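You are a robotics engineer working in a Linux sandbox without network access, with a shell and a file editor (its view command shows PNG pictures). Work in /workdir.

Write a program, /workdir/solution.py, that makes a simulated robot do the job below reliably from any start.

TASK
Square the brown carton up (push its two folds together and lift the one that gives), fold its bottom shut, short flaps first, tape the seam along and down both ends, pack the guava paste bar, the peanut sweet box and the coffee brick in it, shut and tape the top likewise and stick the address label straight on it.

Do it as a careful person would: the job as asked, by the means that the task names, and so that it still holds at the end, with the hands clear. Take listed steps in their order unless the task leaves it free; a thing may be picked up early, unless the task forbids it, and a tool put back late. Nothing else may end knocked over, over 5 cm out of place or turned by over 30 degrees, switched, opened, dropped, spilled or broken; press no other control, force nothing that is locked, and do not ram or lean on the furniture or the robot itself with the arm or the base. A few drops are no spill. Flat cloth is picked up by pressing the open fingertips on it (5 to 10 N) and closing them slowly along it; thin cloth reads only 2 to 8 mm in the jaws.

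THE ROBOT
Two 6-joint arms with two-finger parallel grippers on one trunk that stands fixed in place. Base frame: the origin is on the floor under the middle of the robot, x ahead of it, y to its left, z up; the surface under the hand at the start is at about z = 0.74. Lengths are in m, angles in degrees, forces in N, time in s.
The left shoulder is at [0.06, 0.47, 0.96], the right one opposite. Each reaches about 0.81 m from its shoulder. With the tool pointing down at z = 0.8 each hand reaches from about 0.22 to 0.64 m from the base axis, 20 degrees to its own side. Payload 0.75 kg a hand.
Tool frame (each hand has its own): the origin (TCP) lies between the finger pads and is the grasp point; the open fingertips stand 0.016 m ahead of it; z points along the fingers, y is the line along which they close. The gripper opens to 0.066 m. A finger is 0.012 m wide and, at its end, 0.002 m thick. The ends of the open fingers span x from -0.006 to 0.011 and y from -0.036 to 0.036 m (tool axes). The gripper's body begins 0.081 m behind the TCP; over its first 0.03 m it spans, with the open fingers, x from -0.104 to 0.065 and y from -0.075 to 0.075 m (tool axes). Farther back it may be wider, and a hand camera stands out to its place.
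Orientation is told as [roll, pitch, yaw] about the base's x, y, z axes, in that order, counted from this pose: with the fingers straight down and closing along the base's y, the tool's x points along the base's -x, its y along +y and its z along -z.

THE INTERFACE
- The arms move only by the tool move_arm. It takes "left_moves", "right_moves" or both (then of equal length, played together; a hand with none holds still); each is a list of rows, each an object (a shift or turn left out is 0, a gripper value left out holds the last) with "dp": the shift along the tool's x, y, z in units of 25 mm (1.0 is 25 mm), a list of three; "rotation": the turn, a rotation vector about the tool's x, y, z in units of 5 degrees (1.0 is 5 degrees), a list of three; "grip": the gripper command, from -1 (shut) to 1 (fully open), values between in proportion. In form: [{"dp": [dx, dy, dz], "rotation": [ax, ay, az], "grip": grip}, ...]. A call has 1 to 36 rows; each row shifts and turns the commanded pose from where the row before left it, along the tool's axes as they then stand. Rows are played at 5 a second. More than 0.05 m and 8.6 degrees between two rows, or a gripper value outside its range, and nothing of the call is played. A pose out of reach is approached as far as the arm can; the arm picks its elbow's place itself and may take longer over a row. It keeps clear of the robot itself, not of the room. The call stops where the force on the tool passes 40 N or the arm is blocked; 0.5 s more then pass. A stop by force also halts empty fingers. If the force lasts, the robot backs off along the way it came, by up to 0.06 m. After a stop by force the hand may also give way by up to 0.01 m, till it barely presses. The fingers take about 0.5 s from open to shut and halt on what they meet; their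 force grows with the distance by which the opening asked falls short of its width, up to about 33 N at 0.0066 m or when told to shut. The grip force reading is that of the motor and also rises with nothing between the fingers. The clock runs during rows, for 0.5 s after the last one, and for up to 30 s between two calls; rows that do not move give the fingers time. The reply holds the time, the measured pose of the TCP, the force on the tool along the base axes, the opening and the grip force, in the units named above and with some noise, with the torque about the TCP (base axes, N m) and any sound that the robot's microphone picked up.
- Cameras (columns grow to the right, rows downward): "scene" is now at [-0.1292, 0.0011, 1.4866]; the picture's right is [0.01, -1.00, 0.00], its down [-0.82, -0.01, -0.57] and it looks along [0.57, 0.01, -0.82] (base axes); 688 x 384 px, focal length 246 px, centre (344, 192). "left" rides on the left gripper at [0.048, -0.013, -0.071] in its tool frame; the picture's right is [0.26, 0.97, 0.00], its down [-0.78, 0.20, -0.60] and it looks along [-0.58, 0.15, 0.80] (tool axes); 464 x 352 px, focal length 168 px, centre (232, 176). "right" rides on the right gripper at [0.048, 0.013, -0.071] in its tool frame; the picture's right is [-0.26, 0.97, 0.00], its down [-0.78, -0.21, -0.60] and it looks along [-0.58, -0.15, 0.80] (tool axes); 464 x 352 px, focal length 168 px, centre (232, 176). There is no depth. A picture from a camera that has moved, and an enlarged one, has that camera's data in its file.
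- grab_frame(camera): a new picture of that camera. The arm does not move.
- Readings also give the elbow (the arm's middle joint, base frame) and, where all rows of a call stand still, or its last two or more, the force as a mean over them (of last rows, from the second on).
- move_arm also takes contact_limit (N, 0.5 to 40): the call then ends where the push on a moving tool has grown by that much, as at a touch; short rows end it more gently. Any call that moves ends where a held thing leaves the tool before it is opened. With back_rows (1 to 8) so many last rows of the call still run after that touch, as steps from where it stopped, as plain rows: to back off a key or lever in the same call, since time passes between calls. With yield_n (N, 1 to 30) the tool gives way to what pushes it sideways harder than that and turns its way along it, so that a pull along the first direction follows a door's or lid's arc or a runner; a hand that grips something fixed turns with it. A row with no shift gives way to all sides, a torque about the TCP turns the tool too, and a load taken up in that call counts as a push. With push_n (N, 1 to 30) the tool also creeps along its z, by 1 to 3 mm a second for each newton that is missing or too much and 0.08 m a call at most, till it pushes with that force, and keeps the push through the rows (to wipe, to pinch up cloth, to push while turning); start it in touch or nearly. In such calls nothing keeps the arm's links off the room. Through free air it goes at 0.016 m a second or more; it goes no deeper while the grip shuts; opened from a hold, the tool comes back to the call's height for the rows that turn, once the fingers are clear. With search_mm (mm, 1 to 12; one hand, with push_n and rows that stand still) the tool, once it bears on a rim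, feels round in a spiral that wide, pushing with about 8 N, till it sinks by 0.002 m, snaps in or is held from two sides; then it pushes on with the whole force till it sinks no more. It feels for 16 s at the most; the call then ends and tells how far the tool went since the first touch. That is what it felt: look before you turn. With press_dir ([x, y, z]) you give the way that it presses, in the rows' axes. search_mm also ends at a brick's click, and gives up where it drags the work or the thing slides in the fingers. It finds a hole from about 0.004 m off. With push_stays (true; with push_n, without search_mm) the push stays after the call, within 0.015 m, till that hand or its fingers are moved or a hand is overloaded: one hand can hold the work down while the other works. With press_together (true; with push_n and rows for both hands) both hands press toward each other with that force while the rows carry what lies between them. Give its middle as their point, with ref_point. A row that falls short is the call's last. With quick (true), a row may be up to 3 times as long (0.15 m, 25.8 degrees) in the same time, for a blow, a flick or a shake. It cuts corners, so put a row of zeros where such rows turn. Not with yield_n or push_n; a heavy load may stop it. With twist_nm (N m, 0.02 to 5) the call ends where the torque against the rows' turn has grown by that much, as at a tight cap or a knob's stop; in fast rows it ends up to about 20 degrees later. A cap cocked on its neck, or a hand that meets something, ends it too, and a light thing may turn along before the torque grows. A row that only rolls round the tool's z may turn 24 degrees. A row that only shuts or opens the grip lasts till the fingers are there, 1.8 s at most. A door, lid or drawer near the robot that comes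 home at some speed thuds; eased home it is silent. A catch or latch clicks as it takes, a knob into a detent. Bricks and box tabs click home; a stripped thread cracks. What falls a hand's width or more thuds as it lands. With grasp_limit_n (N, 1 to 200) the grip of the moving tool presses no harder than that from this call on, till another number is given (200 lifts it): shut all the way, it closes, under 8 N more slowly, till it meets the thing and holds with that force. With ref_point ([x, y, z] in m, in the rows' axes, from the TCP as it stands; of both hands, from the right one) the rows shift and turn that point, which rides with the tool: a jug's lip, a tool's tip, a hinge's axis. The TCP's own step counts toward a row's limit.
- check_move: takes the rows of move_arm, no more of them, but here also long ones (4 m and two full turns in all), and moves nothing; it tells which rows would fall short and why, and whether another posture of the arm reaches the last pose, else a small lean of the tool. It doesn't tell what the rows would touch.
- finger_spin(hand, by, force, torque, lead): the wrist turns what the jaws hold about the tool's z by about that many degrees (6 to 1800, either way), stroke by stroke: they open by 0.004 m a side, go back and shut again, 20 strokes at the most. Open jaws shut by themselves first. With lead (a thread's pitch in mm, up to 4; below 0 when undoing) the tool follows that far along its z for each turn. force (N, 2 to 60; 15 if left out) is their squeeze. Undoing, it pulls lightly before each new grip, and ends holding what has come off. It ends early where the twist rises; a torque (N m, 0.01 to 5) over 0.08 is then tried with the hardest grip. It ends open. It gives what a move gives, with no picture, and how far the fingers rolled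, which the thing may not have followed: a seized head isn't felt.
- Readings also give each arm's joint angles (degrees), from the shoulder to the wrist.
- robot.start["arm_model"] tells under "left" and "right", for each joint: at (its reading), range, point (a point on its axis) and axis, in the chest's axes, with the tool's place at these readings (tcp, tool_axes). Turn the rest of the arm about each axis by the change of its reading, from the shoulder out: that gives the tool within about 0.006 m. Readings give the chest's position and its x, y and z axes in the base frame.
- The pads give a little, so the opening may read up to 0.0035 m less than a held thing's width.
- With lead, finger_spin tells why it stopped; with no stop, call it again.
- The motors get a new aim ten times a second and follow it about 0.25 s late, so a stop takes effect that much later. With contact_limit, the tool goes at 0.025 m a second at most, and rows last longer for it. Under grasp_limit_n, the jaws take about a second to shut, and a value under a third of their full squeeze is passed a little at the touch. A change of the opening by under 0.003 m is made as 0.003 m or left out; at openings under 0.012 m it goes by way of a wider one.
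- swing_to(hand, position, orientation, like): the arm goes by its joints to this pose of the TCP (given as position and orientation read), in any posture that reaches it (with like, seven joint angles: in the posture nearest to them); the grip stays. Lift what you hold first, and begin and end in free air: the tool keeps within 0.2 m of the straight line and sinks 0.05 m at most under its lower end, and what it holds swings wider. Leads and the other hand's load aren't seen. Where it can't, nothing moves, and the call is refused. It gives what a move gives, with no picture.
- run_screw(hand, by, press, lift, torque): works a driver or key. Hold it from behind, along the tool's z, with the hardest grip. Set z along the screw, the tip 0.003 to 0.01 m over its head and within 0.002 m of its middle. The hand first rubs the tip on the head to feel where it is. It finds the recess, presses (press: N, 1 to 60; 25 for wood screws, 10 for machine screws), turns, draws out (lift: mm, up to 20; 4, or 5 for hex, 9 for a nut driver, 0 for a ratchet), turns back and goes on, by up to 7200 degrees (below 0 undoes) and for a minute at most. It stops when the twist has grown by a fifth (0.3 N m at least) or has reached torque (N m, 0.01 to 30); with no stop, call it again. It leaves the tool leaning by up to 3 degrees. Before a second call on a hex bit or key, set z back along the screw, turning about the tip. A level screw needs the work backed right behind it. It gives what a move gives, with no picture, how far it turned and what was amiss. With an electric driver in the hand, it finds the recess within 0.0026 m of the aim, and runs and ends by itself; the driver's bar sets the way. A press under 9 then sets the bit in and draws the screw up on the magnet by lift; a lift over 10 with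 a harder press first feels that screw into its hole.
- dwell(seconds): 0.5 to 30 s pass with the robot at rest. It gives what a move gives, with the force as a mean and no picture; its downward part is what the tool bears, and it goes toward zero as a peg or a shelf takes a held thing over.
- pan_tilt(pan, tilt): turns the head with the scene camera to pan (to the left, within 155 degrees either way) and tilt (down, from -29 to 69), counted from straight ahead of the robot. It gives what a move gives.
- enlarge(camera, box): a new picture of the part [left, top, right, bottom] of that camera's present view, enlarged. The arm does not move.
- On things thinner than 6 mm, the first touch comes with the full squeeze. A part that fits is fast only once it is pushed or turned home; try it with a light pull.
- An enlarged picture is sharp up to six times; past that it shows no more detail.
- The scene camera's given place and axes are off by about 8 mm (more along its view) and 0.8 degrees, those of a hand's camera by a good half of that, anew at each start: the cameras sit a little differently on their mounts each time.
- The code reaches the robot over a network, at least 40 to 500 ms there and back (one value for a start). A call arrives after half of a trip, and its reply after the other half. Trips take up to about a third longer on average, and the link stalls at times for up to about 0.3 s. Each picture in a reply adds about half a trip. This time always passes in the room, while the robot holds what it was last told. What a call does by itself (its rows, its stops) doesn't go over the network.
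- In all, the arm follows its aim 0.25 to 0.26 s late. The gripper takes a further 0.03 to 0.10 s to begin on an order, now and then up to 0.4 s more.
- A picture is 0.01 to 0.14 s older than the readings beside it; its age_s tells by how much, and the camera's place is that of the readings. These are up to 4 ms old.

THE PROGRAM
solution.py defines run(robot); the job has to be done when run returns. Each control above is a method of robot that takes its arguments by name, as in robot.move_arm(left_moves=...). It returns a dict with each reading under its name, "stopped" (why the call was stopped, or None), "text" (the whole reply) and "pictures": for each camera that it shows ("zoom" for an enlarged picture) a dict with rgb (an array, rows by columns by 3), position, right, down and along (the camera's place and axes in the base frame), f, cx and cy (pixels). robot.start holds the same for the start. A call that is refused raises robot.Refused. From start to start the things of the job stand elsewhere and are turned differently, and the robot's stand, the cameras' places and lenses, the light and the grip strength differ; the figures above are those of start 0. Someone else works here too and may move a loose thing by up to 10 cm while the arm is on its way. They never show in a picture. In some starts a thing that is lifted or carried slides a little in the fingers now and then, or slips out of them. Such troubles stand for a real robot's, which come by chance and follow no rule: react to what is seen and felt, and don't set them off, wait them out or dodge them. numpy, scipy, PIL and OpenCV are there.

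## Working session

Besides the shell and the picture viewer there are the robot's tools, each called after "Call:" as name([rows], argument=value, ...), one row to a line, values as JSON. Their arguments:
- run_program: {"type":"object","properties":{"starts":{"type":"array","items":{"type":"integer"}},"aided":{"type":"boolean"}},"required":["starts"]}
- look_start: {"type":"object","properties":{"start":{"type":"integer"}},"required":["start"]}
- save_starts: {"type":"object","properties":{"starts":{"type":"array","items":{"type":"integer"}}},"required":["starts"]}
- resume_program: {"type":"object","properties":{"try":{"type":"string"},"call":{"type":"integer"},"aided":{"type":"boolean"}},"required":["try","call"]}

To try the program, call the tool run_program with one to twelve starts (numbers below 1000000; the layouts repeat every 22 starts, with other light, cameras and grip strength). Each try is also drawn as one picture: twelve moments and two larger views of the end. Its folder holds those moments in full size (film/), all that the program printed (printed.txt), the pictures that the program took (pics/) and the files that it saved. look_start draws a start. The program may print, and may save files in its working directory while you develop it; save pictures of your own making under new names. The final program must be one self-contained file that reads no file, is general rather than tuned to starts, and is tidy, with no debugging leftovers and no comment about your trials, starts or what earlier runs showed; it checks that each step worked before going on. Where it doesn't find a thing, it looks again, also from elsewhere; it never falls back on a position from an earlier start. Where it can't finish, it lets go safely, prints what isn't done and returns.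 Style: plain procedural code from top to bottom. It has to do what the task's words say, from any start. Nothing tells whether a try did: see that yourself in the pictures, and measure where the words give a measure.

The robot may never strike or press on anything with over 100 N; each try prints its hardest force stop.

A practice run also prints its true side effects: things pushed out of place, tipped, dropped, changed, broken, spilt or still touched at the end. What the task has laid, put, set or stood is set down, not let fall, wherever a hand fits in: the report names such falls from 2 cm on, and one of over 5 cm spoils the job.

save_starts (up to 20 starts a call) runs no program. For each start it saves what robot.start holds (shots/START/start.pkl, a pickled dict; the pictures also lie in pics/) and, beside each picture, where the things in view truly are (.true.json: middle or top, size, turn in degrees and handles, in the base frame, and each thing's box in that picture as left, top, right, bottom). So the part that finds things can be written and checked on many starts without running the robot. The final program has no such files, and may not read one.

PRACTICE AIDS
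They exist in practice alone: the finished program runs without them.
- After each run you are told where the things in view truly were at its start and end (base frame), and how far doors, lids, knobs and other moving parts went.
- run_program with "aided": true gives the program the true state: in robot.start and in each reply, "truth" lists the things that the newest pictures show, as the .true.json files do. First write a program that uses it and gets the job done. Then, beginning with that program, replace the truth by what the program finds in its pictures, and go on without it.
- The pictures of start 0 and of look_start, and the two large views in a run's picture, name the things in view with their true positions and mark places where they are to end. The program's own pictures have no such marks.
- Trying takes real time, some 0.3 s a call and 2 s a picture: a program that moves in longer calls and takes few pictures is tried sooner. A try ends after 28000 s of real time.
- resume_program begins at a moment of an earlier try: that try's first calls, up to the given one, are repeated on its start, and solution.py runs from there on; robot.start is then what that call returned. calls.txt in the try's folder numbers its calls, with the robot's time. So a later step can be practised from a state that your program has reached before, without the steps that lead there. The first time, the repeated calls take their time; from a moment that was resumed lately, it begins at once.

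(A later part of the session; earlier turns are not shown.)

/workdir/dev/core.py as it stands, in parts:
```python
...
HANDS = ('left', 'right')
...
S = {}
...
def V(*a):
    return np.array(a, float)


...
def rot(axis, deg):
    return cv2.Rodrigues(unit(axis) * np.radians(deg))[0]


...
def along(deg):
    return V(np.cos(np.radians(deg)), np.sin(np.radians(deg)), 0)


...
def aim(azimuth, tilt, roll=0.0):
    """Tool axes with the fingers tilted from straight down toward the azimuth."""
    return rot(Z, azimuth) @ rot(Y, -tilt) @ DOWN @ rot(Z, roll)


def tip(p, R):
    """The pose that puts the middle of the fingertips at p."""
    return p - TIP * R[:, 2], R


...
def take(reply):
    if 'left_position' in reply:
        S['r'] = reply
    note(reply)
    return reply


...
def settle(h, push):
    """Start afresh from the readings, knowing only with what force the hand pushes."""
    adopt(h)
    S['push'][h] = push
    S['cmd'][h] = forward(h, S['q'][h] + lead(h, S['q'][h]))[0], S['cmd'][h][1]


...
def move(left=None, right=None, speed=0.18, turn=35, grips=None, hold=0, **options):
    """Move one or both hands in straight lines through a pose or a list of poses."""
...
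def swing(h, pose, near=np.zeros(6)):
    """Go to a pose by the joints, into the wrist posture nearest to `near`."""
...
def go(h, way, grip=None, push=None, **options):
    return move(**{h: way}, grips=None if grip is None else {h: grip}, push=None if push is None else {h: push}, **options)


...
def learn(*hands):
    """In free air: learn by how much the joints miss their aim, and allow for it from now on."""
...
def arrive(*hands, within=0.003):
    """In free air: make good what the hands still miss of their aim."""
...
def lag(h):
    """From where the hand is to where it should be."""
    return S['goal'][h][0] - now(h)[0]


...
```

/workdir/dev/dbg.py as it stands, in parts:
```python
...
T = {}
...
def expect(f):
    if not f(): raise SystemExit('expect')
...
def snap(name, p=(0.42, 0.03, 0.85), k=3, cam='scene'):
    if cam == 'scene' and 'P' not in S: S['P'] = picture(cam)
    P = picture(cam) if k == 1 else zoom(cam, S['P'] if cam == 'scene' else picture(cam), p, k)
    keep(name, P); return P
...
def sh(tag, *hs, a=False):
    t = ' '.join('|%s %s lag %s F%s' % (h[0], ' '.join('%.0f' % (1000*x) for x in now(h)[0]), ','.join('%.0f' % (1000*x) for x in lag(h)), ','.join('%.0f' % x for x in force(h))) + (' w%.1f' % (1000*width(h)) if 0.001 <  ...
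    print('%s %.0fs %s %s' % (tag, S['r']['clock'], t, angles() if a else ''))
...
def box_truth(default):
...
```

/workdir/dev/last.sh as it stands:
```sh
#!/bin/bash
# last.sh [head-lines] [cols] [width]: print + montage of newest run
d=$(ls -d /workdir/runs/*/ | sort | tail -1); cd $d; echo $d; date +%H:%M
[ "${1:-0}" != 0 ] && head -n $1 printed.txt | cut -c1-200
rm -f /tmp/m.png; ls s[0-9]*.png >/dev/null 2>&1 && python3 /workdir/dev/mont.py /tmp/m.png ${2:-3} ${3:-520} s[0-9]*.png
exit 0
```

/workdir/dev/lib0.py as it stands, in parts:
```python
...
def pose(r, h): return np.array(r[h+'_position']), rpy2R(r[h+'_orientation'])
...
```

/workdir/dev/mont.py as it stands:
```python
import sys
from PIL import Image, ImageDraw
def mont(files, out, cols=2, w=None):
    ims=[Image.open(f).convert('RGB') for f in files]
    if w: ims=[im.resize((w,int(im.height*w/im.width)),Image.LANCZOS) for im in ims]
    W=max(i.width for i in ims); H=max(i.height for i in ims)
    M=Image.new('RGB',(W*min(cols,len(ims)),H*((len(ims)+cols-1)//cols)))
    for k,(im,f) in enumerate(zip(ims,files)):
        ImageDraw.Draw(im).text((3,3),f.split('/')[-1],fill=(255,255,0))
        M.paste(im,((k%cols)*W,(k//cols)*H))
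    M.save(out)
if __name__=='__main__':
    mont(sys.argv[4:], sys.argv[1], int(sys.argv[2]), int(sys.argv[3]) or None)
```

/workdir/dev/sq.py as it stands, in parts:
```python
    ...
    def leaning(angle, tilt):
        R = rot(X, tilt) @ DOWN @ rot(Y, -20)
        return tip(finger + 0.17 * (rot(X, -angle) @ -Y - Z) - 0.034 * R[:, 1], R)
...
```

```bash
cd /workdir/dev
cat > flap.py <<'E'

# ---------------------------------------------------------------- flaps

def poke(p, azimuth, tilt, roll=0.0):
    return tip(p, aim(azimuth, tilt, roll))


def back(pose, d):
    return pose[0] - d * pose[1][:, 2], pose[1]


def press(h, newtons, hold=8, way=-Z):
    """Lean on what is under the fingertips, and go on leaning."""
    go(h, S['goal'][h], push_n=newtons, press_dir=list(S['goal'][h][1].T @ way), push_stays=True, hold=hold)
    settle(h, newtons * way)


def fold_short(m, yaw, rim):
    """Fold both short flaps in at once, and the near long flap over them. m is the middle of the carton on the table."""
    near, end = -along(yaw), along(yaw - 90)
    def hands(angle, lift=0.0):
        a, r = np.radians(angle), np.interp(angle, (60, 100), (0.055, 0.035))
        p = (0.122 - r * np.sin(a) + 0.005 * np.cos(a), rim - 0.003 + r * np.cos(a) + 0.007 * np.sin(a) + lift)
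        return {h: poke(m - side * p[0] * end + p[1] * Z - 0.036 * near, yaw - side * 90, 60) for h, side in zip(HANDS, (1, -1))}
    move(**hands(-35, 0.03), grips={'left': 0.15, 'right': 0.15})
    move(**hands(-15), speed=0.05)
    learn(*HANDS)
    move(**{h: [hands(a)[h] for a in range(0, 106, 15)] for h in HANDS}, speed=0.06, hold=1); sh('short',*HANDS,a=True)
    press('left', 15); sh('anchor','left',a=True)
    def straddle(e, n, z, roll):
        R = aim(yaw + 90, 52, -roll)
        return tip(m + e * end + n * near + (rim + z) * Z - 0.033 * np.sign(R[:, 1] @ near) * R[:, 1], R)
    first = straddle(0.05, 0.103, 0.028, 52)
    go('right', [back(S['goal']['right'], 0.08), back(first, 0.11)], grip=1)
    go('right', back(first, 0.06), speed=0.06)
    learn('right')
    go('right', first, speed=0.06, hold=1); sh('first','right',a=True); snap('first',m+rim*Z,4)
    for w in ((0.05, 0.075, 0.028, 52),(0.05, 0.055, 0.028, 52), (0.055, 0.04, 0.02, 34), (0.065, 0.033, 0.0, 10)):
        go('right', straddle(*w), speed=0.05, hold=1); sh('A','right',a=True); expect(lambda:np.linalg.norm(lag('right'))<0.03)
    snap('last',m+rim*Z,4)
    take(S['robot'].dwell(seconds=4))
    go('right', [straddle(0.055, 0.04, 0.02, 34), back(straddle(0.05, 0.05, 0.04, 45), 0.11)], speed=0.1)
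    go('left', [(S['goal']['left'][0] + 0.01 * Z, S['goal']['left'][1]), back(S['goal']['left'], 0.1)], push=0 * Z, speed=0.08); sh('free',a=True)


def carry(start, end, height):
    """Slide and turn the standing carton, with open jaws round two opposite corners."""
    def hands(t, out=0.004):
        m, yaw = (a + (b - a) * t for a, b in zip(start, end))
        poses = {}
        for h, side, azimuth, tilt in (('left', 1, 243 + 0.8 * yaw, 56), ('right', -1, 63 + 0.7 * yaw, 50)):
            n, e = side * along(yaw), side * along(yaw + 90)
            y = along(azimuth + 90)
            p = m + (0.0885 + out) * n + (0.1235 + out) * e - 0.033 * (abs(y @ n) * n + abs(y @ e) * e)
            poses[h] = poke(p + height * Z, azimuth, tilt)
        return poses
    move(**{h: [back(p, d) for d in (0.09, 0.02)] for h, p in hands(0, 0.01).items()}, grips={'left': 1, 'right': 1})
    move(**hands(0, 0.01), speed=0.05); learn(*HANDS)
    move(**{h: [hands(t)[h] for t in np.linspace(0, 1, 7)] for h in HANDS}, speed=0.06, hold=1); sh('carried',*HANDS,a=True); arrive(*HANDS); sh('arrived',*HANDS,a=True); snap('carried')
    move(**{h: back(p, 0.09) for h, p in hands(1, 0.01).items()})


def fold_long(m, yaw, rim):
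    def hands(angle, r=0.06, out=0.0):
        poses = {}
        for h, side, azimuth in (('left', 1, yaw + 200), ('right', -1, yaw)):
            a, n = np.radians(angle if side > 0 else max(angle, 40)), side * along(yaw)
            p = m + (0.087 + out - r * np.sin(a) + 0.005 * np.cos(a)) * n + (rim + r * np.cos(a) + 0.005 * np.sin(a)) * Z
            poses[h] = poke(p, azimuth, 55)
        return poses
    def way(*angles):
        return {h: [hands(a)[h] for a in angles] for h in HANDS}
    move(**hands(0, out=0.04), grips={'left': -1, 'right': -1})
    move(**hands(0, out=0.015), speed=0.05); learn(*HANDS)
    for a in ((0,15,30,45),(60,75),(90,),(100,)):
        move(**way(*a), speed=0.05, hold=2); sh('fold%d'%a[-1],*HANDS,a=True); expect(lambda:max(np.linalg.norm(lag(h)) for h in HANDS)<0.035)
    snap('long')
    take(S['robot'].dwell(seconds=6))
    move(**way(75, 60, 45, 30), speed=0.06); sh('back',*HANDS,a=True); snap('back')
E
cat > e15.py <<'E'
def main(robot):
    m=V(0.429,-0.004,0.74)
    for h,side in zip(HANDS,(1,-1)): swing(h,poke(V(0.42,side*0.2,1.05),-side*90,45))
    fold_short(m,-1,0.186); expect(lambda:T['front bottom flap']['now']>40)
    carry(box_truth((m,0)),(V(0.43,0,0.74),69),0.165)
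    m,yaw=box_truth((m,65)); print(m,yaw); expect(lambda:abs(yaw-65)<10)
    fold_long(m,yaw,0.186)
E
cat core.py dbg.py flap.py e15.py > ../solution.py; python3 dry.py; python3 -c "
exec(open('core.py').read())
print(aim(89,52,-52).round(2))"
```

```text
swing left [-18.   4.  95. -46.  70.  84.] 53
swing right [ 18.   4.  95.  46.  70. -84.] 53
[ 0.429 -0.004  0.74 ] 65
[[ 0.78 -0.62  0.01]
 [-0.39 -0.47  0.79]
 [-0.49 -0.62 -0.62]]
```

```bash
cd /workdir/dev; sed -i 's/R = aim(yaw + 90, 52, -roll)/R = aim(yaw + 90, 52, roll)/; s/ - 0.033 \* np.sign(R\[:, 1\] @ near) \* R\[:, 1\]/ - 0.033 * R[:, 1]/' flap.py; cat core.py dbg.py flap.py e15.py > ../solution.py; python3 dry.py
```

```text
swing left [-18.   4.  95. -46.  70.  84.] 53
swing right [ 18.   4.  95.  46.  70. -84.] 53
[ 0.429 -0.004  0.74 ] 65
```

Call:
resume_program(try="040_start5", call=40, aided=true)

```text
start 5: the program ran to its end; ended at 110 s after 19 calls; force stops 0; side effects: none; picture: runs/046_start5/film.png
truly, at the start (base frame, m): brown carton middle [0.386, 0.149, 0.742], turned -90.0 degrees; guava paste bar middle [0.328, 0.419, 0.759], turned 126.0 degrees; brown carton inside top [0.342, 0.149, 0.828], turned -90.0 degrees; peanut sweet box middle [0.555, 0.333, 0.759], turned -58.0 degrees; coffee brick middle [0.679, 0.294, 0.761], turned -110.0 degrees; address label middle [0.41, -0.486, 0.815], turned -89.0 degrees; brown carton left wall middle [0.386, 0.184, 0.749], turned to 2.0 degrees (shut 90.0, open 0.0); brown carton left top flap middle [0.476, 0.185, 0.749], turned to 0.0 degrees (shut 90.0, open 0.0); brown carton left bottom flap middle [0.296, 0.184, 0.749], turned to 0.0 degrees (shut 90.0, open 0.0); brown carton back bottom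 flap middle [0.293, -0.021, 0.752], turned to 0.0 degrees (shut 90.0, open 0.0); brown carton front top flap middle [0.48, 0.149, 0.742], turned to 0.0 degrees (shut 90.0, open 0.0); brown carton back wall middle [0.387, -0.021, 0.752], turned to 178.0 degrees (shut 90.0, open 0.0); brown carton front bottom flap middle [0.293, 0.148, 0.742], turned to 0.0 degrees (shut 90.0, open 0.0); brown carton back top flap middle [0.481, -0.02, 0.752], turned to 0.0 degrees (shut 90.0, open 0.0)
truly, at the end (base frame, m): brown carton middle [0.375, -0.011, 0.876], turned -78.0 degrees; guava paste bar middle [0.328, 0.419, 0.759], turned 126.0 degrees; peanut sweet box middle [0.555, 0.333, 0.759], turned -58.0 degrees; coffee brick middle [0.679, 0.294, 0.761], turned -110.0 degrees; address label middle [0.41, -0.486, 0.815], turned -89.0 degrees; brown carton left bottom flap middle [0.442, 0.085, 0.94], turned to 66.8 degrees (shut 90.0, open 0.0); brown carton left wall middle [0.435, 0.124, 0.876], turned to 88.0 degrees (shut 90.0, open 0.0); brown carton right bottom flap middle [0.48, -0.082, 0.951], turned to 50.3 degrees (shut 90.0, open 0.0); brown carton back bottom flap middle [0.547, 0.02, 0.97], turned to -1.4 degrees (shut 90.0, open 0.0); brown carton front bottom flap middle [0.375, -0.011, 0.97], turned to 1.1 degrees (shut 90.0, open 0.0); brown carton right wall middle [0.486, -0.115, 0.876], turned to 88.0 degrees (shut 90.0, open 0.0); brown carton back wall middle [0.546, 0.02, 0.876], turned to 92.0 degrees (shut 90.0, open 0.0); brown carton left top flap middle [0.435, 0.124, 0.787], turned to 0.0 degrees (shut 90.0, open 0.0); brown carton back top flap middle [0.544, 0.019, 0.783], turned to 2.2 degrees (shut 90.0, open 0.0); brown carton right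 top flap middle [0.486, -0.115, 0.787], turned to -0.1 degrees (shut 90.0, open 0.0); brown carton front top flap middle [0.375, -0.011, 0.783], turned to 0.5 degrees (shut 90.0, open 0.0)
truly, parts that move: brown carton left wall turns from 90 (shut) to 0 (open) degrees: 2 at the start, 2 to 92 on the way, 88 at the end; brown carton left top flap turns from 90 (shut) to 0 (open) degrees: 0 at the start, 0 to 0 on the way, 0 at the end; brown carton left bottom flap turns from 90 (shut) to 0 (open) degrees: 0 at the start, 0 to 106.2 on the way, 66.8 at the end; brown carton back bottom flap turns from 90 (shut) to 0 (open) degrees: 0 at the start, -2.8 to 0 on the way, -1.4 at the end; brown carton front top flap turns from 90 (shut) to 0 (open) degrees: 0 at the start, -4 to 2.7 on the way, 0.5 at the end; brown carton back wall turns from 90 (shut) to 0 (open) degrees: 178 at the start, 88 to 178 on the way, 92 at the end; brown carton front bottom flap turns from 90 (shut) to 0 (open) degrees: 0 at the start, 0 to 8.9 on the way, 1.1 at the end; brown carton back top flap turns from 90 (shut) to 0 (open) degrees: 0 at the start, -1.8 to 9.4 on the way, 2.2 at the end
short 86s |l 472 97 940 lag -5,-1,-11 F1,2,9 w38.0 |r 470 -103 942 lag -7,-2,-14 F3,2,11 w37.6 bbf=-2 fbf=1 lbf=75 rbf=67 btf=-2 ftf=3 lw=90 rw=90 br[343, -6, 876] -90.0
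anchor 89s |l 467 90 924 lag 0,0,0 F-1,1,16 w38.0 bbf=-2 fbf=1 lbf=106 rbf=68 ftf=2 lw=90 rw=90 br[344, -6, 876] -90.0
first 95s |r 356 -83 955 lag -11,2,-12 F-4,-8,11 bbf=-1 fbf=1 lbf=106 rbf=82 btf=4 lw=88 rw=88 in[446, 5, 921] -86.0
A 96s |r 370 -75 955 lag 3,-6,-12 F-9,-7,12 bbf=-1 fbf=5 lbf=106 rbf=83 btf=4 ftf=-4 lw=88 rw=88 br[360, -1, 876] -86.0
A 98s |r 386 -73 954 lag 7,-8,-11 F-10,-7,11 bbf=-1 fbf=5 lbf=106 rbf=83 btf=8 lw=88 rw=88 in[457, 9, 920] -83.0
A 99s |r 404 -71 950 lag 11,-11,-9 F-8,-4,9 bbf=-1 fbf=9 lbf=106 rbf=83 btf=9 lw=88 rw=88 in[463, 11, 920] -81.0
A 101s |r 417 -71 940 lag 10,-14,-9 F-10,-4,9 bbf=-2 fbf=6 lbf=106 rbf=83 btf=9 lw=88 rw=88 in[469, 11, 920] -78.0
free 110s  bbf=-1 fbf=1 lbf=67 rbf=50 btf=2 lw=88 rw=88 in[459, 7, 921] -78.0
ABORT SystemExit('expect') [('main', 454), ('expect', 322)]
```

```bash
cd /workdir/dev; ./last.sh 0 2 700
```

```text
/workdir/runs/046_start5/
04:02
```

View /tmp/m.png

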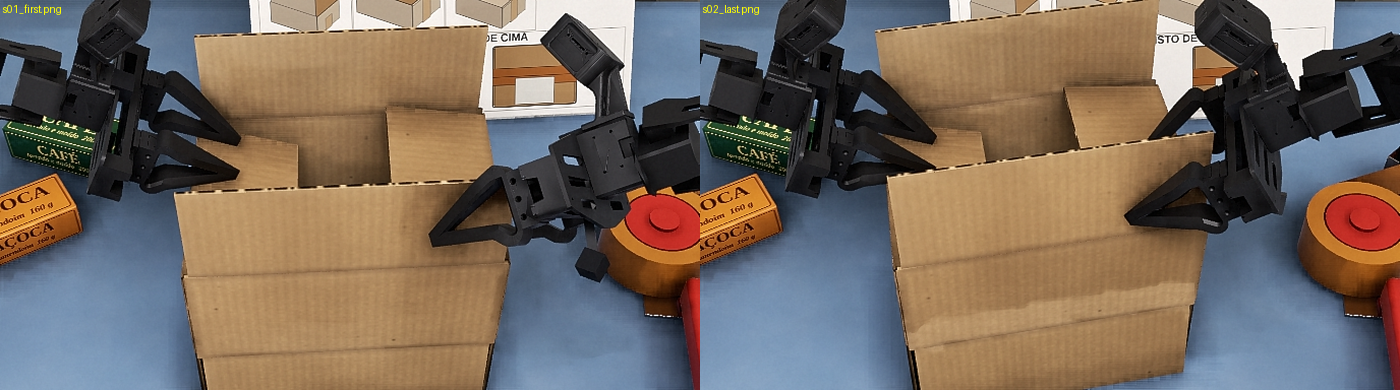

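```bash
cd /workdir/dev; python3 - <<'E'
s=open('flap.py').read()
i=s.index("    def straddle"); j=s.index("    go('left', [(S['goal']['left'][0] + 0.01")
s=s[:i]+'''    def straddle(e, n, z, lean, tilt):
        R = rot(end, -lean) @ aim(yaw + 90, tilt)
        return tip(m + e * end + n * near + (rim + z) * Z + 0.033 * R[:, 1], R)
    first = straddle(0.09, 0.043, -0.013, 0, 48)
    go('right', [back(S['goal']['right'], 0.08), back(first, 0.11)], grip=1)
    go('right', back(first, 0.05), speed=0.06)
    learn('right')
    go('right', first, speed=0.06, hold=1, push=-4 * Z); sh('first','right',a=True)
    for w in ((0.088, 0.04, -0.013, 25, 40), (0.085, 0.025, -0.011, 45, 33), (0.085, 0, -0.009, 45, 33), (0.08, -0.02, -0.007, 25, 42), (0.075, -0.033, -0.009, 6, 48)):
        go('right', straddle(*w), speed=0.05, hold=1); sh('A','right',a=True); expect(lambda:np.linalg.norm(lag('right'))<0.03)
        if w[3]==45 and w[1]==0: snap('mid',m+rim*Z,4); expect(lambda:T['front bottom flap']['now']>25)
    snap('last',m+rim*Z,4)
    take(S['robot'].dwell(seconds=4))
    go('right', [straddle(0.08, -0.02, 0.02, 25, 42), back(straddle(0.085, -0.01, 0.03, 35, 40), 0.11)], speed=0.1, push=0 * Z)
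'''+s[j:]
s=s.replace("press('left', 15)","press('left', 20)")
open('flap.py','w').write(s)
E
cat core.py dbg.py flap.py e15.py > ../solution.py; python3 dry.py
```

```text
swing left [-18.   4.  95. -46.  70.  84.] 53
swing right [ 18.   4.  95.  46.  70. -84.] 53
[ 0.429 -0.004  0.74 ] 65
```

Call:
resume_program(try="040_start5", call=40, aided=true)

```text
start 5: the program ran to its end; ended at 99 s after 14 calls; force stops 0; side effects: yd carton left bottom is still touched; yd carton right bottom is still touched; yd carton front bottom is still touched; picture: runs/047_start5/film.png
truly, at the start (base frame, m): brown carton middle [0.386, 0.149, 0.742], turned -90.0 degrees; guava paste bar middle [0.328, 0.419, 0.759], turned 126.0 degrees; brown carton inside top [0.342, 0.149, 0.828], turned -90.0 degrees; peanut sweet box middle [0.555, 0.333, 0.759], turned -58.0 degrees; coffee brick middle [0.679, 0.294, 0.761], turned -110.0 degrees; address label middle [0.41, -0.486, 0.815], turned -89.0 degrees; brown carton left wall middle [0.386, 0.184, 0.749], turned to 2.0 degrees (shut 90.0, open 0.0); brown carton left top flap middle [0.476, 0.185, 0.749], turned to 0.0 degrees (shut 90.0, open 0.0); brown carton left bottom flap middle [0.296, 0.184, 0.749], turned to 0.0 degrees (shut 90.0, open 0.0); brown carton back bottom flap middle [0.293, -0.021, 0.752], turned to 0.0 degrees (shut 90.0, open 0.0); brown carton front top flap middle [0.48, 0.149, 0.742], turned to 0.0 degrees (shut 90.0, open 0.0); brown carton back wall middle [0.387, -0.021, 0.752], turned to 178.0 degrees (shut 90.0, open 0.0); brown carton front bottom flap middle [0.293, 0.148, 0.742], turned to 0.0 degrees (shut 90.0, open 0.0); brown carton back top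 flap middle [0.481, -0.02, 0.752], turned to 0.0 degrees (shut 90.0, open 0.0)
truly, at the end (base frame, m): brown carton middle [0.379, -0.001, 0.876], turned -82.0 degrees; guava paste bar middle [0.328, 0.419, 0.759], turned 126.0 degrees; brown carton inside top [0.465, 0.011, 0.92], turned -82.0 degrees; peanut sweet box middle [0.555, 0.333, 0.759], turned -58.0 degrees; coffee brick middle [0.679, 0.294, 0.761], turned -110.0 degrees; address label middle [0.41, -0.486, 0.815], turned -89.0 degrees; brown carton left bottom flap middle [0.452, 0.087, 0.911], turned to 105.2 degrees (shut 90.0, open 0.0); brown carton right bottom flap middle [0.478, -0.07, 0.928], turned to 81.5 degrees (shut 90.0, open 0.0); brown carton left wall middle [0.448, 0.128, 0.875], turned to 87.6 degrees (shut 90.0, open 0.0); brown carton right wall middle [0.482, -0.113, 0.875], turned to 87.6 degrees (shut 90.0, open 0.0); brown carton back bottom flap middle [0.553, 0.017, 0.969], turned to -1.2 degrees (shut 90.0, open 0.0); brown carton front bottom flap middle [0.391, 0.001, 0.968], turned to 16.6 degrees (shut 90.0, open 0.0); brown carton back wall middle [0.551, 0.017, 0.875], turned to 92.4 degrees (shut 90.0, open 0.0); brown carton left top flap middle [0.448, 0.128, 0.785], turned to 0.0 degrees (shut 90.0, open 0.0); brown carton back top flap middle [0.542, 0.015, 0.782], turned to 11.8 degrees (shut 90.0, open 0.0); brown carton right top flap middle [0.482, -0.113, 0.785], turned to -0.1 degrees (shut 90.0, open 0.0)
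truly, parts that move: brown carton left wall turns from 90 (shut) to 0 (open) degrees: 2 at the start, 2 to 92 on the way, 87.6 at the end; brown carton left top flap turns from 90 (shut) to 0 (open) degrees: 0 at the start, 0 to 0 on the way, 0 at the end; brown carton left bottom flap turns from 90 (shut) to 0 (open) degrees: 0 at the start, 0 to 105.3 on the way, 105.2 at the end; brown carton back bottom flap turns from 90 (shut) to 0 (open) degrees: 0 at the start, -1.7 to 0 on the way, -1.2 at the end; brown carton front top flap turns from 90 (shut) to 0 (open) degrees: 0 at the start, -9.5 to 2.8 on the way, -9.5 at the end; brown carton back wall turns from 90 (shut) to 0 (open) degrees: 178 at the start, 88 to 178 on the way, 92.4 at the end; brown carton front bottom flap turns from 90 (shut) to 0 (open) degrees: 0 at the start, 0 to 16.8 on the way, 16.6 at the end; brown carton back top flap turns from 90 (shut) to 0 (open) degrees: 0 at the start, -1.9 to 11.8 on the way, 11.8 at the end
short 86s |l 472 97 940 lag -6,-1,-11 F1,3,9 w38.0 |r 470 -103 942 lag -7,-2,-14 F2,2,11 w37.6 bbf=-2 fbf=1 lbf=74 rbf=67 btf=-2 ftf=3 lw=90 rw=90 br[342, -7, 876] -90.0
anchor 89s |l 469 89 924 lag 0,0,0 F-2,2,21 w38.0 bbf=-2 fbf=1 lbf=105 rbf=68 lw=90 rw=90 br[345, -7, 876] -90.0
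first 94s |r 369 -114 935 lag -18,10,-11 F-8,-14,17 bbf=-1 fbf=1 lbf=105 rbf=71 btf=5 lw=88 rw=88 in[448, 2, 921] -86.0
A 96s |r 384 -117 946 lag -21,16,-8 F-3,-12,14 bbf=-1 fbf=1 lbf=105 rbf=76 btf=6 lw=88 rw=88 in[449, 2, 921] -86.0
A 97s |r 403 -115 951 lag -15,18,-3 F-9,-16,12 bbf=-1 fbf=17 lbf=105 rbf=82 btf=8 lw=88 rw=88 in[453, 5, 921] -85.0
A 99s |r 422 -110 950 lag -8,13,-1 F-13,-15,8 bbf=-1 fbf=17 lbf=105 rbf=82 btf=12 lw=88 rw=88 in[465, 11, 920] -82.0
ABORT SystemExit('expect') [('main', 455), ('fold_short', 411), ('expect', 322)]
```

```bash
cd /workdir/dev; python3 - <<'E'
s=open('flap.py').read()
i=s.index("    def hands(angle, lift=0.0)"); j=s.index("    go('left', [(S['goal']['left'][0] + 0.01")
s=s[:i]+'''    def straddle(e, n, z, lean=0, tilt=56, gap=0.066):
        R = rot(end, -lean) @ aim(yaw + 90, tilt)
        return tip(m + e * end + n * near + (rim + z) * Z + gap / 2 * R[:, 1], R)
    def hands(angle, lift=0.0):
        a, r = np.radians(angle), np.interp(angle, (60, 100), (0.058, 0.044))
        e, z = 0.122 - r * np.sin(a) + 0.005 * np.cos(a), r * np.cos(a) + 0.007 * np.sin(a) - 0.003 + lift
        return {'left': poke(m - e * end + (rim + z) * Z - 0.036 * near, yaw - 90, 60), 'right': straddle(e, 0.04, z)}
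    def way(*angles):
        return {h: [hands(a)[h] for a in angles] for h in HANDS}
    move(**hands(-35, 0.03), grips={'left': 0.15, 'right': 1})
    move(**hands(-15), speed=0.05)
    learn(*HANDS)
    move(**way(0, 15, 30, 45), speed=0.06, push={'left': 3 * end - 2 * Z, 'right': -3 * end - 2 * Z})
    move(**way(60, 75, 90, 105), speed=0.06, push={h: -6 * Z for h in HANDS}, hold=1); sh('short',*HANDS,a=True)
    press('left', 20); sh('anchor','left',a=True)
    go('right', [straddle(0.078, 0.039, -0.011, 25, 45), straddle(0.078, 0.038, -0.011, 50, 28)], speed=0.05, hold=1); sh('lean','right',a=True)
    snap('lean',m+rim*Z,4)
    for gap in (0.055,0.044,0.033):
        go('right', straddle(0.078, 0.038, -0.011, 50, 28, gap), grip=gap / 0.033 - 1, speed=0.05, hold=1); sh('close','right',a=True)
    snap('mid',m+rim*Z,4); expect(lambda:T['front bottom flap']['now']>35)
    go('right', straddle(0.075, 0.015, 0.0, 35, 38, 0.05), grip=0.5, speed=0.05, push=-3 * Z); sh('A','right',a=True)
    go('right', straddle(0.07, -0.012, 0.0, 22, 45), grip=1, speed=0.05); sh('A','right',a=True)
    go('right', straddle(0.07, -0.035, -0.006, 6, 50), speed=0.05, push=-6 * Z, hold=1); sh('A','right',a=True)
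    snap('last',m+rim*Z,4)
    take(S['robot'].dwell(seconds=4))
    go('right', [straddle(0.08, -0.02, 0.02, 25, 42), back(straddle(0.085, -0.01, 0.03, 35, 40), 0.11)], speed=0.1, push=0 * Z)
'''+s[j:]
open('flap.py','w').write(s)
E
cat core.py dbg.py flap.py e15.py > ../solution.py; python3 dry.py
```

```text
swing left [-18.   4.  95. -46.  70.  84.] 53
swing right [ 18.   4.  95.  46.  70. -84.] 53
[ 0.429 -0.004  0.74 ] 65
```

Call:
resume_program(try="040_start5", call=40, aided=true)

```text
start 5: the program ran to its end; ended at 95 s after 14 calls; force stops 0; side effects: yd carton left is still touched; yd carton right bottom is still touched; picture: runs/048_start5/film.png
truly, at the start (base frame, m): brown carton middle [0.386, 0.149, 0.742], turned -90.0 degrees; guava paste bar middle [0.328, 0.419, 0.759], turned 126.0 degrees; brown carton inside top [0.342, 0.149, 0.828], turned -90.0 degrees; peanut sweet box middle [0.555, 0.333, 0.759], turned -58.0 degrees; coffee brick middle [0.679, 0.294, 0.761], turned -110.0 degrees; address label middle [0.41, -0.486, 0.815], turned -89.0 degrees; brown carton left wall middle [0.386, 0.184, 0.749], turned to 2.0 degrees (shut 90.0, open 0.0); brown carton left top flap middle [0.476, 0.185, 0.749], turned to 0.0 degrees (shut 90.0, open 0.0); brown carton left bottom flap middle [0.296, 0.184, 0.749], turned to 0.0 degrees (shut 90.0, open 0.0); brown carton back bottom flap middle [0.293, -0.021, 0.752], turned to 0.0 degrees (shut 90.0, open 0.0); brown carton front top flap middle [0.48, 0.149, 0.742], turned to 0.0 degrees (shut 90.0, open 0.0); brown carton back wall middle [0.387, -0.021, 0.752], turned to 178.0 degrees (shut 90.0, open 0.0); brown carton front bottom flap middle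 [0.293, 0.148, 0.742], turned to 0.0 degrees (shut 90.0, open 0.0); brown carton back top flap middle [0.481, -0.02, 0.752], turned to 0.0 degrees (shut 90.0, open 0.0)
truly, at the end (base frame, m): brown carton middle [0.353, 0.017, 0.876], turned -57.0 degrees; guava paste bar middle [0.328, 0.419, 0.759], turned 126.0 degrees; brown carton inside top [0.426, 0.064, 0.921], turned -57.0 degrees; peanut sweet box middle [0.555, 0.333, 0.759], turned -58.0 degrees; coffee brick middle [0.679, 0.294, 0.761], turned -110.0 degrees; address label middle [0.41, -0.486, 0.815], turned -89.0 degrees; brown carton left wall middle [0.372, 0.101, 0.876], turned to 43.6 degrees (shut 90.0, open 0.0); brown carton right bottom flap middle [0.502, -0.104, 0.966], turned to 1.4 degrees (shut 90.0, open 0.0); brown carton right wall middle [0.502, -0.105, 0.876], turned to 43.6 degrees (shut 90.0, open 0.0); brown carton left top flap middle [0.373, 0.101, 0.787], turned to 0.0 degrees (shut 90.0, open 0.0); brown carton front bottom flap middle [0.352, 0.016, 0.97], turned to -1.3 degrees (shut 90.0, open 0.0); brown carton back wall middle [0.521, -0.021, 0.876], turned to 136.4 degrees (shut 90.0, open 0.0); brown carton back bottom flap middle [0.522, -0.02, 0.97], turned to -1.4 degrees (shut 90.0, open 0.0); brown carton back top flap middle [0.521, -0.021, 0.783], turned to 0.6 degrees (shut 90.0, open 0.0); brown carton left bottom flap middle [0.372, 0.1, 0.966], turned to 1.4 degrees (shut 90.0, open 0.0); brown carton front top flap middle [0.353, 0.017, 0.783], turned to 0.1 degrees (shut 90.0, open 0.0)
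truly, parts that move: brown carton left wall turns from 90 (shut) to 0 (open) degrees: 2 at the start, 2 to 92 on the way, 43.6 at the end; brown carton left top flap turns from 90 (shut) to 0 (open) degrees: 0 at the start, 0 to 0 on the way, 0 at the end; brown carton left bottom flap turns from 90 (shut) to 0 (open) degrees: 0 at the start, 0 to 4.5 on the way, 1.4 at the end; brown carton back bottom flap turns from 90 (shut) to 0 (open) degrees: 0 at the start, -1.5 to 0 on the way, -1.4 at the end; brown carton front top flap turns from 90 (shut) to 0 (open) degrees: 0 at the start, 0 to 0.6 on the way, 0.1 at the end; brown carton back wall turns from 90 (shut) to 0 (open) degrees: 178 at the start, 88 to 178 on the way, 136.4 at the end; brown carton front bottom flap turns from 90 (shut) to 0 (open) degrees: 0 at the start, -1.4 to 1 on the way, -1.3 at the end; brown carton back top flap turns from 90 (shut) to 0 (open) degrees: 0 at the start, 0 to 0.7 on the way, 0.6 at the end
short 87s |l 464 90 918 lag 3,-3,8 F1,-0,4 w38.0 |r 356 -96 925 lag -2,2,2 F-0,-1,5 bbf=-1 fbf=-1 lbf=1 rbf=2 lw=44 rw=44 in[434, 56, 921] -66.0
anchor 90s |l 464 91 865 lag 0,0,0 F1,-0,2 w38.0 bbf=-1 fbf=-1 lbf=1 rbf=2 lw=44 rw=44 in[434, 56, 921] -66.0
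lean 92s |r 385 -97 942 lag -6,9,7 F-10,-6,1 bbf=-1 fbf=-1 lbf=1 rbf=1 lw=43 rw=43 in[429, 66, 921] -60.0
close 93s |r 388 -96 938 lag -6,7,6 F-10,-6,0 w54.8 bbf=-1 fbf=-1 lbf=1 rbf=1 lw=43 rw=43 in[428, 66, 921] -59.0
close 94s |r 390 -96 933 lag -5,7,7 F-9,-6,1 w43.9 bbf=-1 fbf=-1 lbf=1 rbf=1 lw=43 rw=43 in[426, 65, 921] -58.0
close 95s |r 395 -95 930 lag -6,7,7 F-10,-6,1 w32.7 bbf=-1 fbf=-1 lbf=1 rbf=1 lw=44 rw=44 in[426, 64, 921] -57.0
ABORT SystemExit('expect') [('main', 458), ('fold_short', 411), ('expect', 322)]
```

```bash
cd /workdir/dev; python3 - <<'E'
s=open('flap.py').read()
i=s.index("def fold_short"); j=s.index("def carry")
s=s[:i]+'''def fold_short(m, yaw, rim):
    """Fold both short flaps in at once, and the near long flap over them. m is the middle of the carton on the table.

    Each hand straddles the long flap: the inner finger keeps a short flap down while the outer one folds the long flap.
    """
    near, left = -along(yaw), along(yaw + 90)
    def hands(e, n, z, lean=0, tilt=56, gap=0.066):
        poses = {}
        for h, side in zip(HANDS, (1, -1)):
            R = rot(left, lean) @ aim(yaw - side * 90, tilt)
            poses[h] = tip(m + side * e * left + n * near + (rim + z) * Z - side * gap / 2 * R[:, 1], R)
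        return poses
    def arc(angle, lift=0.0):
        a, r = np.radians(angle), np.interp(angle, (60, 100), (0.058, 0.044))
        return hands(0.122 - r * np.sin(a) + 0.005 * np.cos(a), 0.04, r * np.cos(a) + 0.007 * np.sin(a) - 0.003 + lift)
    def way(*steps):
        return {h: [s[h] for s in steps] for h in HANDS}
    def both(value):
        return dict.fromkeys(HANDS, value)
    move(**arc(-35, 0.03), grips=both(1))
    move(**arc(-15), speed=0.05)
    learn(*HANDS)
    move(**way(*map(arc, (0, 15, 30, 45))), speed=0.06, push={'left': -3 * left - 2 * Z, 'right': 3 * left - 2 * Z}); sh('45',*HANDS,a=True)
    move(**way(*map(arc, (60, 75, 90, 105))), speed=0.06, push=both(-6 * Z), hold=1); sh('short',*HANDS,a=True); expect(lambda:T['left bottom flap']['now']>80)
    move(**way(hands(0.078, 0.039, -0.011, 25, 45), hands(0.078, 0.038, -0.011, 48, 34)), speed=0.05, hold=1); sh('lean',*HANDS,a=True)
    snap('lean',m+rim*Z,4)
    for gap in (0.055,0.044,0.033):
        move(**hands(0.078, 0.038, -0.011, 48, 34, gap), grips=both(gap / 0.033 - 1), speed=0.05, hold=1); sh('close',*HANDS,a=True)
    snap('mid',m+rim*Z,4); expect(lambda:T['front bottom flap']['now']>35)
    move(**hands(0.075, 0.012, 0.002, 30, 40, 0.05), grips=both(0.5), speed=0.05, push=both(-2 * Z)); sh('A',*HANDS,a=True)
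    move(**hands(0.07, -0.02, 0.004, 14, 47), grips=both(1), speed=0.05); sh('A',*HANDS,a=True)
    move(**hands(0.07, -0.033, -0.003, 3, 50), speed=0.05, push=both(-5 * Z), hold=1); sh('A',*HANDS,a=True)
    snap('last',m+rim*Z,4)
    take(S['robot'].dwell(seconds=4))
    move(**way(hands(0.075, -0.02, 0.035, 14, 50), hands(0.16, -0.01, 0.085, 0, 50)), speed=0.1, push=both(0 * Z)); sh('free',a=True)


'''+s[j:]
open('flap.py','w').write(s)
E
cat core.py dbg.py flap.py e15.py > ../solution.py; python3 dry.py;  python3 -c "
exec(open('core.py').read())
print((rot(Y,48)@aim(-90,34)).round(2),'\n',(rot(Y,48)@aim(90,34)).round(2))"
```

```text
swing left [-18.   4.  95. -46.  70.  84.] 53
swing right [ 18.   4.  95.  46.  70. -84.] 53
[ 0.429 -0.004  0.74 ] 65
[[-0.42  0.67 -0.62]
 [ 0.83  0.   -0.56]
 [-0.37 -0.74 -0.55]] 
 [[-0.42 -0.67 -0.62]
 [-0.83  0.    0.56]
 [-0.37  0.74 -0.55]]
```

Call:
resume_program(try="040_start5", call=40, aided=true)

```text
start 5: the program ran to its end; ended at 105 s after 19 calls; force stops 0; side effects: none; picture: runs/049_start5/film.png
truly, at the start (base frame, m): brown carton middle [0.386, 0.149, 0.742], turned -90.0 degrees; guava paste bar middle [0.328, 0.419, 0.759], turned 126.0 degrees; brown carton inside top [0.342, 0.149, 0.828], turned -90.0 degrees; peanut sweet box middle [0.555, 0.333, 0.759], turned -58.0 degrees; coffee brick middle [0.679, 0.294, 0.761], turned -110.0 degrees; address label middle [0.41, -0.486, 0.815], turned -89.0 degrees; brown carton left wall middle [0.386, 0.184, 0.749], turned to 2.0 degrees (shut 90.0, open 0.0); brown carton left top flap middle [0.476, 0.185, 0.749], turned to 0.0 degrees (shut 90.0, open 0.0); brown carton left bottom flap middle [0.296, 0.184,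 0.749], turned to 0.0 degrees (shut 90.0, open 0.0); brown carton back bottom flap middle [0.293, -0.021, 0.752], turned to 0.0 degrees (shut 90.0, open 0.0); brown carton front top flap middle [0.48, 0.149, 0.742], turned to 0.0 degrees (shut 90.0, open 0.0); brown carton back wall middle [0.387, -0.021, 0.752], turned to 178.0 degrees (shut 90.0, open 0.0); brown carton front bottom flap middle [0.293, 0.148, 0.742], turned to 0.0 degrees (shut 90.0, open 0.0); brown carton back top flap middle [0.481, -0.02, 0.752], turned to 0.0 degrees (shut 90.0, open 0.0)
truly, at the end (base frame, m): brown carton middle [0.408, -0.008, 0.876], turned -82.0 degrees; guava paste bar middle [0.328, 0.419, 0.759], turned 126.0 degrees; peanut sweet box middle [0.555, 0.333, 0.759], turned -58.0 degrees; coffee brick middle [0.679, 0.294, 0.761], turned -110.0 degrees; address label middle [0.41, -0.486, 0.815], turned -89.0 degrees; brown carton left bottom flap middle [0.483, 0.079, 0.926], turned to 87.0 degrees (shut 90.0, open 0.0); brown carton left wall middle [0.478, 0.122, 0.876], turned to 88.3 degrees (shut 90.0, open 0.0); brown carton right bottom flap middle [0.507, -0.077, 0.933], turned to 76.5 degrees (shut 90.0, open 0.0); brown carton front bottom flap middle [0.421, -0.006, 0.968], turned to 17.2 degrees (shut 90.0, open 0.0); brown carton right wall middle [0.512, -0.119, 0.876], turned to 88.3 degrees (shut 90.0, open 0.0); brown carton back bottom flap middle [0.581, 0.011, 0.97], turned to 0.0 degrees (shut 90.0, open 0.0); brown carton left top flap middle [0.478, 0.122, 0.787], turned to 0.0 degrees (shut 90.0, open 0.0); brown carton right top flap middle [0.512, -0.119, 0.787], turned to -0.1 degrees (shut 90.0, open 0.0); brown carton back wall middle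 [0.581, 0.011, 0.876], turned to 91.7 degrees (shut 90.0, open 0.0); brown carton front top flap middle [0.408, -0.008, 0.783], turned to -0.7 degrees (shut 90.0, open 0.0); red tape gun middle [0.495, -0.309, 0.769], turned -5.0 degrees
truly, parts that move: brown carton left wall turns from 90 (shut) to 0 (open) degrees: 2 at the start, 2 to 92 on the way, 88.3 at the end; brown carton left top flap turns from 90 (shut) to 0 (open) degrees: 0 at the start, 0 to 0 on the way, 0 at the end; brown carton left bottom flap turns from 90 (shut) to 0 (open) degrees: 0 at the start, 0 to 102.3 on the way, 87 at the end; brown carton back bottom flap turns from 90 (shut) to 0 (open) degrees: 0 at the start, 0 to 0 on the way, 0 at the end; brown carton front top flap turns from 90 (shut) to 0 (open) degrees: 0 at the start, -5.5 to 1.1 on the way, -0.7 at the end; brown carton back wall turns from 90 (shut) to 0 (open) degrees: 178 at the start, 88 to 178 on the way, 91.7 at the end; brown carton front bottom flap turns from 90 (shut) to 0 (open) degrees: 0 at the start, 0 to 45.5 on the way, 17.2 at the end; brown carton back top flap turns from 90 (shut) to 0 (open) degrees: 0 at the start, 0 to 6.9 on the way, 1.2 at the end
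45 85s |l 364 98 981 lag -6,-3,-3 F-5,9,2 |r 361 -103 981 lag -7,3,-3 F-4,-8,3 fbf=1 lbf=29 rbf=28 lw=92 rw=92 br[342, -6, 876] -91.0
short 87s |l 356 86 929 lag 1,2,-2 F1,-2,8 |r 357 -94 930 lag -3,0,-3 F1,0,8 fbf=1 lbf=99 rbf=92 ftf=1 lw=92 rw=92 br[342, -6, 876] -91.0
lean 90s |l 378 81 947 lag 2,2,1 F-9,4,4 |r 380 -92 945 lag -3,2,3 F-9,-4,4 fbf=25 lbf=102 rbf=98 ftf=-1 lw=91 rw=91 in[436, -6, 921] -90.0
close 91s |l 381 82 945 lag 3,2,-1 F-3,0,6 w54.5 |r 382 -92 943 lag -2,2,1 F-9,-5,6 w55.4 fbf=30 lbf=99 rbf=96 btf=4 ftf=-3 lw=91 rw=91 br[351, -6, 876] -90.0
close 93s |l 386 82 940 lag 2,1,-0 F-0,-0,7 w43.2 |r 386 -92 939 lag -1,2,1 F2,2,8 w41.9 fbf=37 lbf=100 rbf=95 btf=4 ftf=-3 lw=91 rw=91 br[354, -6, 876] -91.0
close 94s |l 390 82 936 lag 1,1,0 F-4,1,6 w33.3 |r 390 -92 938 lag -2,2,-2 F-0,-2,11 w25.1 fbf=46 lbf=101 rbf=88 btf=7 ftf=-6 lw=91 rw=91 br[358, -6, 876] -90.0
A 95s |l 403 82 950 lag -0,-1,0 F10,-6,-0 w49.8 |r 401 -92 949 lag -1,3,1 F10,4,-2 w49.5 fbf=18 lbf=84 rbf=79 btf=1 ftf=-2 lw=89 rw=89 br[380, -5, 876] -89.0
A 97s |l 420 79 946 lag 1,-1,2 F9,-5,-2 |r 419 -87 949 lag -1,2,-1 F9,4,-1 fbf=17 lbf=88 rbf=76 ftf=-2 lw=88 rw=88 in[487, 4, 921] -83.0
A 98s |l 427 75 939 lag 4,3,-4 F7,-4,3 |r 427 -85 939 lag 1,-0,-4 F5,5,2 fbf=17 lbf=89 rbf=81 ftf=-2 lw=88 rw=88 in[497, 4, 921] -82.0
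free 105s  fbf=17 lbf=87 rbf=76 lw=88 rw=88 in[494, 4, 921] -82.0
ABORT SystemExit('expect') [('main', 463), ('expect', 322)]
```

```bash
cd /workdir/dev
python3 - <<'E'
s=open('flap.py').read()
i=s.index("def fold_short"); j=s.index("def carry")
s=s[:i]+'''def fold_short(m, yaw, rim):
    """Fold both short flaps in at once, so far that they stay down. m is the middle of the carton on the table."""
    left = along(yaw + 90)
    def hands(angle, lift=0.0):
        a = np.radians(angle)
        e, z = 0.122 - 0.048 * np.sin(a) + 0.005 * np.cos(a), rim - 0.003 + 0.048 * np.cos(a) + 0.005 * np.sin(a) + lift
        return {h: poke(m + side * e * left + z * Z, yaw - side * 90, np.interp(angle, (0, 90, 135), (55, 38, 29))) for h, side in zip(HANDS, (1, -1))}
    def way(*angles):
        return {h: [hands(a)[h] for a in angles] for h in HANDS}
    move(**hands(-40, 0.03), grips=dict.fromkeys(HANDS, -1))
    move(**hands(-18), speed=0.05)
    learn(*HANDS)
    move(**way(0, 15, 30, 45), speed=0.06, push={'left': -3 * left - 2 * Z, 'right': 3 * left - 2 * Z})
    move(**way(60, 75, 90, 105), speed=0.06, push=dict.fromkeys(HANDS, -5 * Z))
    move(**way(120, 138), speed=0.05, push={'left': 4 * left - 5 * Z, 'right': -4 * left - 5 * Z}, hold=30); sh('short',*HANDS,a=True)
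    move(**way(120, 100, 80), speed=0.08, push=dict.fromkeys(HANDS, 0 * Z))


def fold_near(m, yaw, rim):
    """Fold the near long flap. One finger keeps a short flap out of its way; the other hand keeps the other one, and holds the carton."""
    near, left = -along(yaw), along(yaw + 90)
    def anchor(z):
        return poke(m + 0.088 * left - 0.04 * near + (rim + z) * Z, yaw - 90, 60)
    def straddle(e, n, z, lean=0, tilt=54):
        R = rot(left, lean) @ aim(yaw + 90, tilt)
        return tip(m - e * left + n * near + (rim + z) * Z + 0.033 * R[:, 1], R)
    move(back(anchor(0.03), 0.06), [(S['goal']['right'][0] - 0.08 * left + 0.03 * Z, S['goal']['right'][1]), straddle(0.17, 0.043, 0.035)], grips={'left': 0.4, 'right': -1})
    move(anchor(0.02), straddle(0.15, 0.043, 0.025), speed=0.08, grips={'right': 1})
    learn(*HANDS)
    go('left', anchor(-0.002), speed=0.05)
    press('left', 22); sh('anchor','left',a=True)
    go('right', [straddle(0.085, 0.043, 0.012), straddle(0.08, 0.043, -0.01)], speed=0.06, push=-2 * Z); sh('first','right',a=True)
    for w in ((0.08, 0.038, -0.01, 25, 44), (0.08, 0.028, -0.009, 45, 34), (0.08, 0, -0.008, 45, 34), (0.075, -0.02, -0.003, 27, 42), (0.07, -0.034, -0.006, 6, 50)):
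        go('right', straddle(*w), speed=0.05, hold=1, push=-3 * near * (w[3] > 30) - 4 * Z); sh('A','right',a=True); expect(lambda:np.linalg.norm(lag('right'))<0.03)
        if w[3]==45 and w[1]==0: snap('mid',m+rim*Z,4); expect(lambda:T['front bottom flap']['now']>30)
    snap('last',m+rim*Z,4)
    take(S['robot'].dwell(seconds=4))
    go('right', [straddle(0.075, -0.02, 0.035, 14, 50), straddle(0.17, -0.01, 0.085)], speed=0.1, push=0 * Z)
    go('left', [anchor(0.012), back(anchor(0.02), 0.1)], push=0 * Z, speed=0.08); sh('free',a=True)


'''+s[j:]
open('flap.py','w').write(s)
s=open('e15.py').read()
s=s.replace("fold_short(m,-1,0.186);","fold_short(m,-1,0.186); fold_near(*box_truth((m,0)),0.186);")
open('e15.py','w').write(s)
E
cat core.py dbg.py flap.py e15.py > ../solution.py; python3 dry.py
```

```text
swing left [-18.   4.  95. -46.  70.  84.] 53
swing right [ 18.   4.  95.  46.  70. -84.] 53
[ 0.429 -0.004  0.74 ] 65
```

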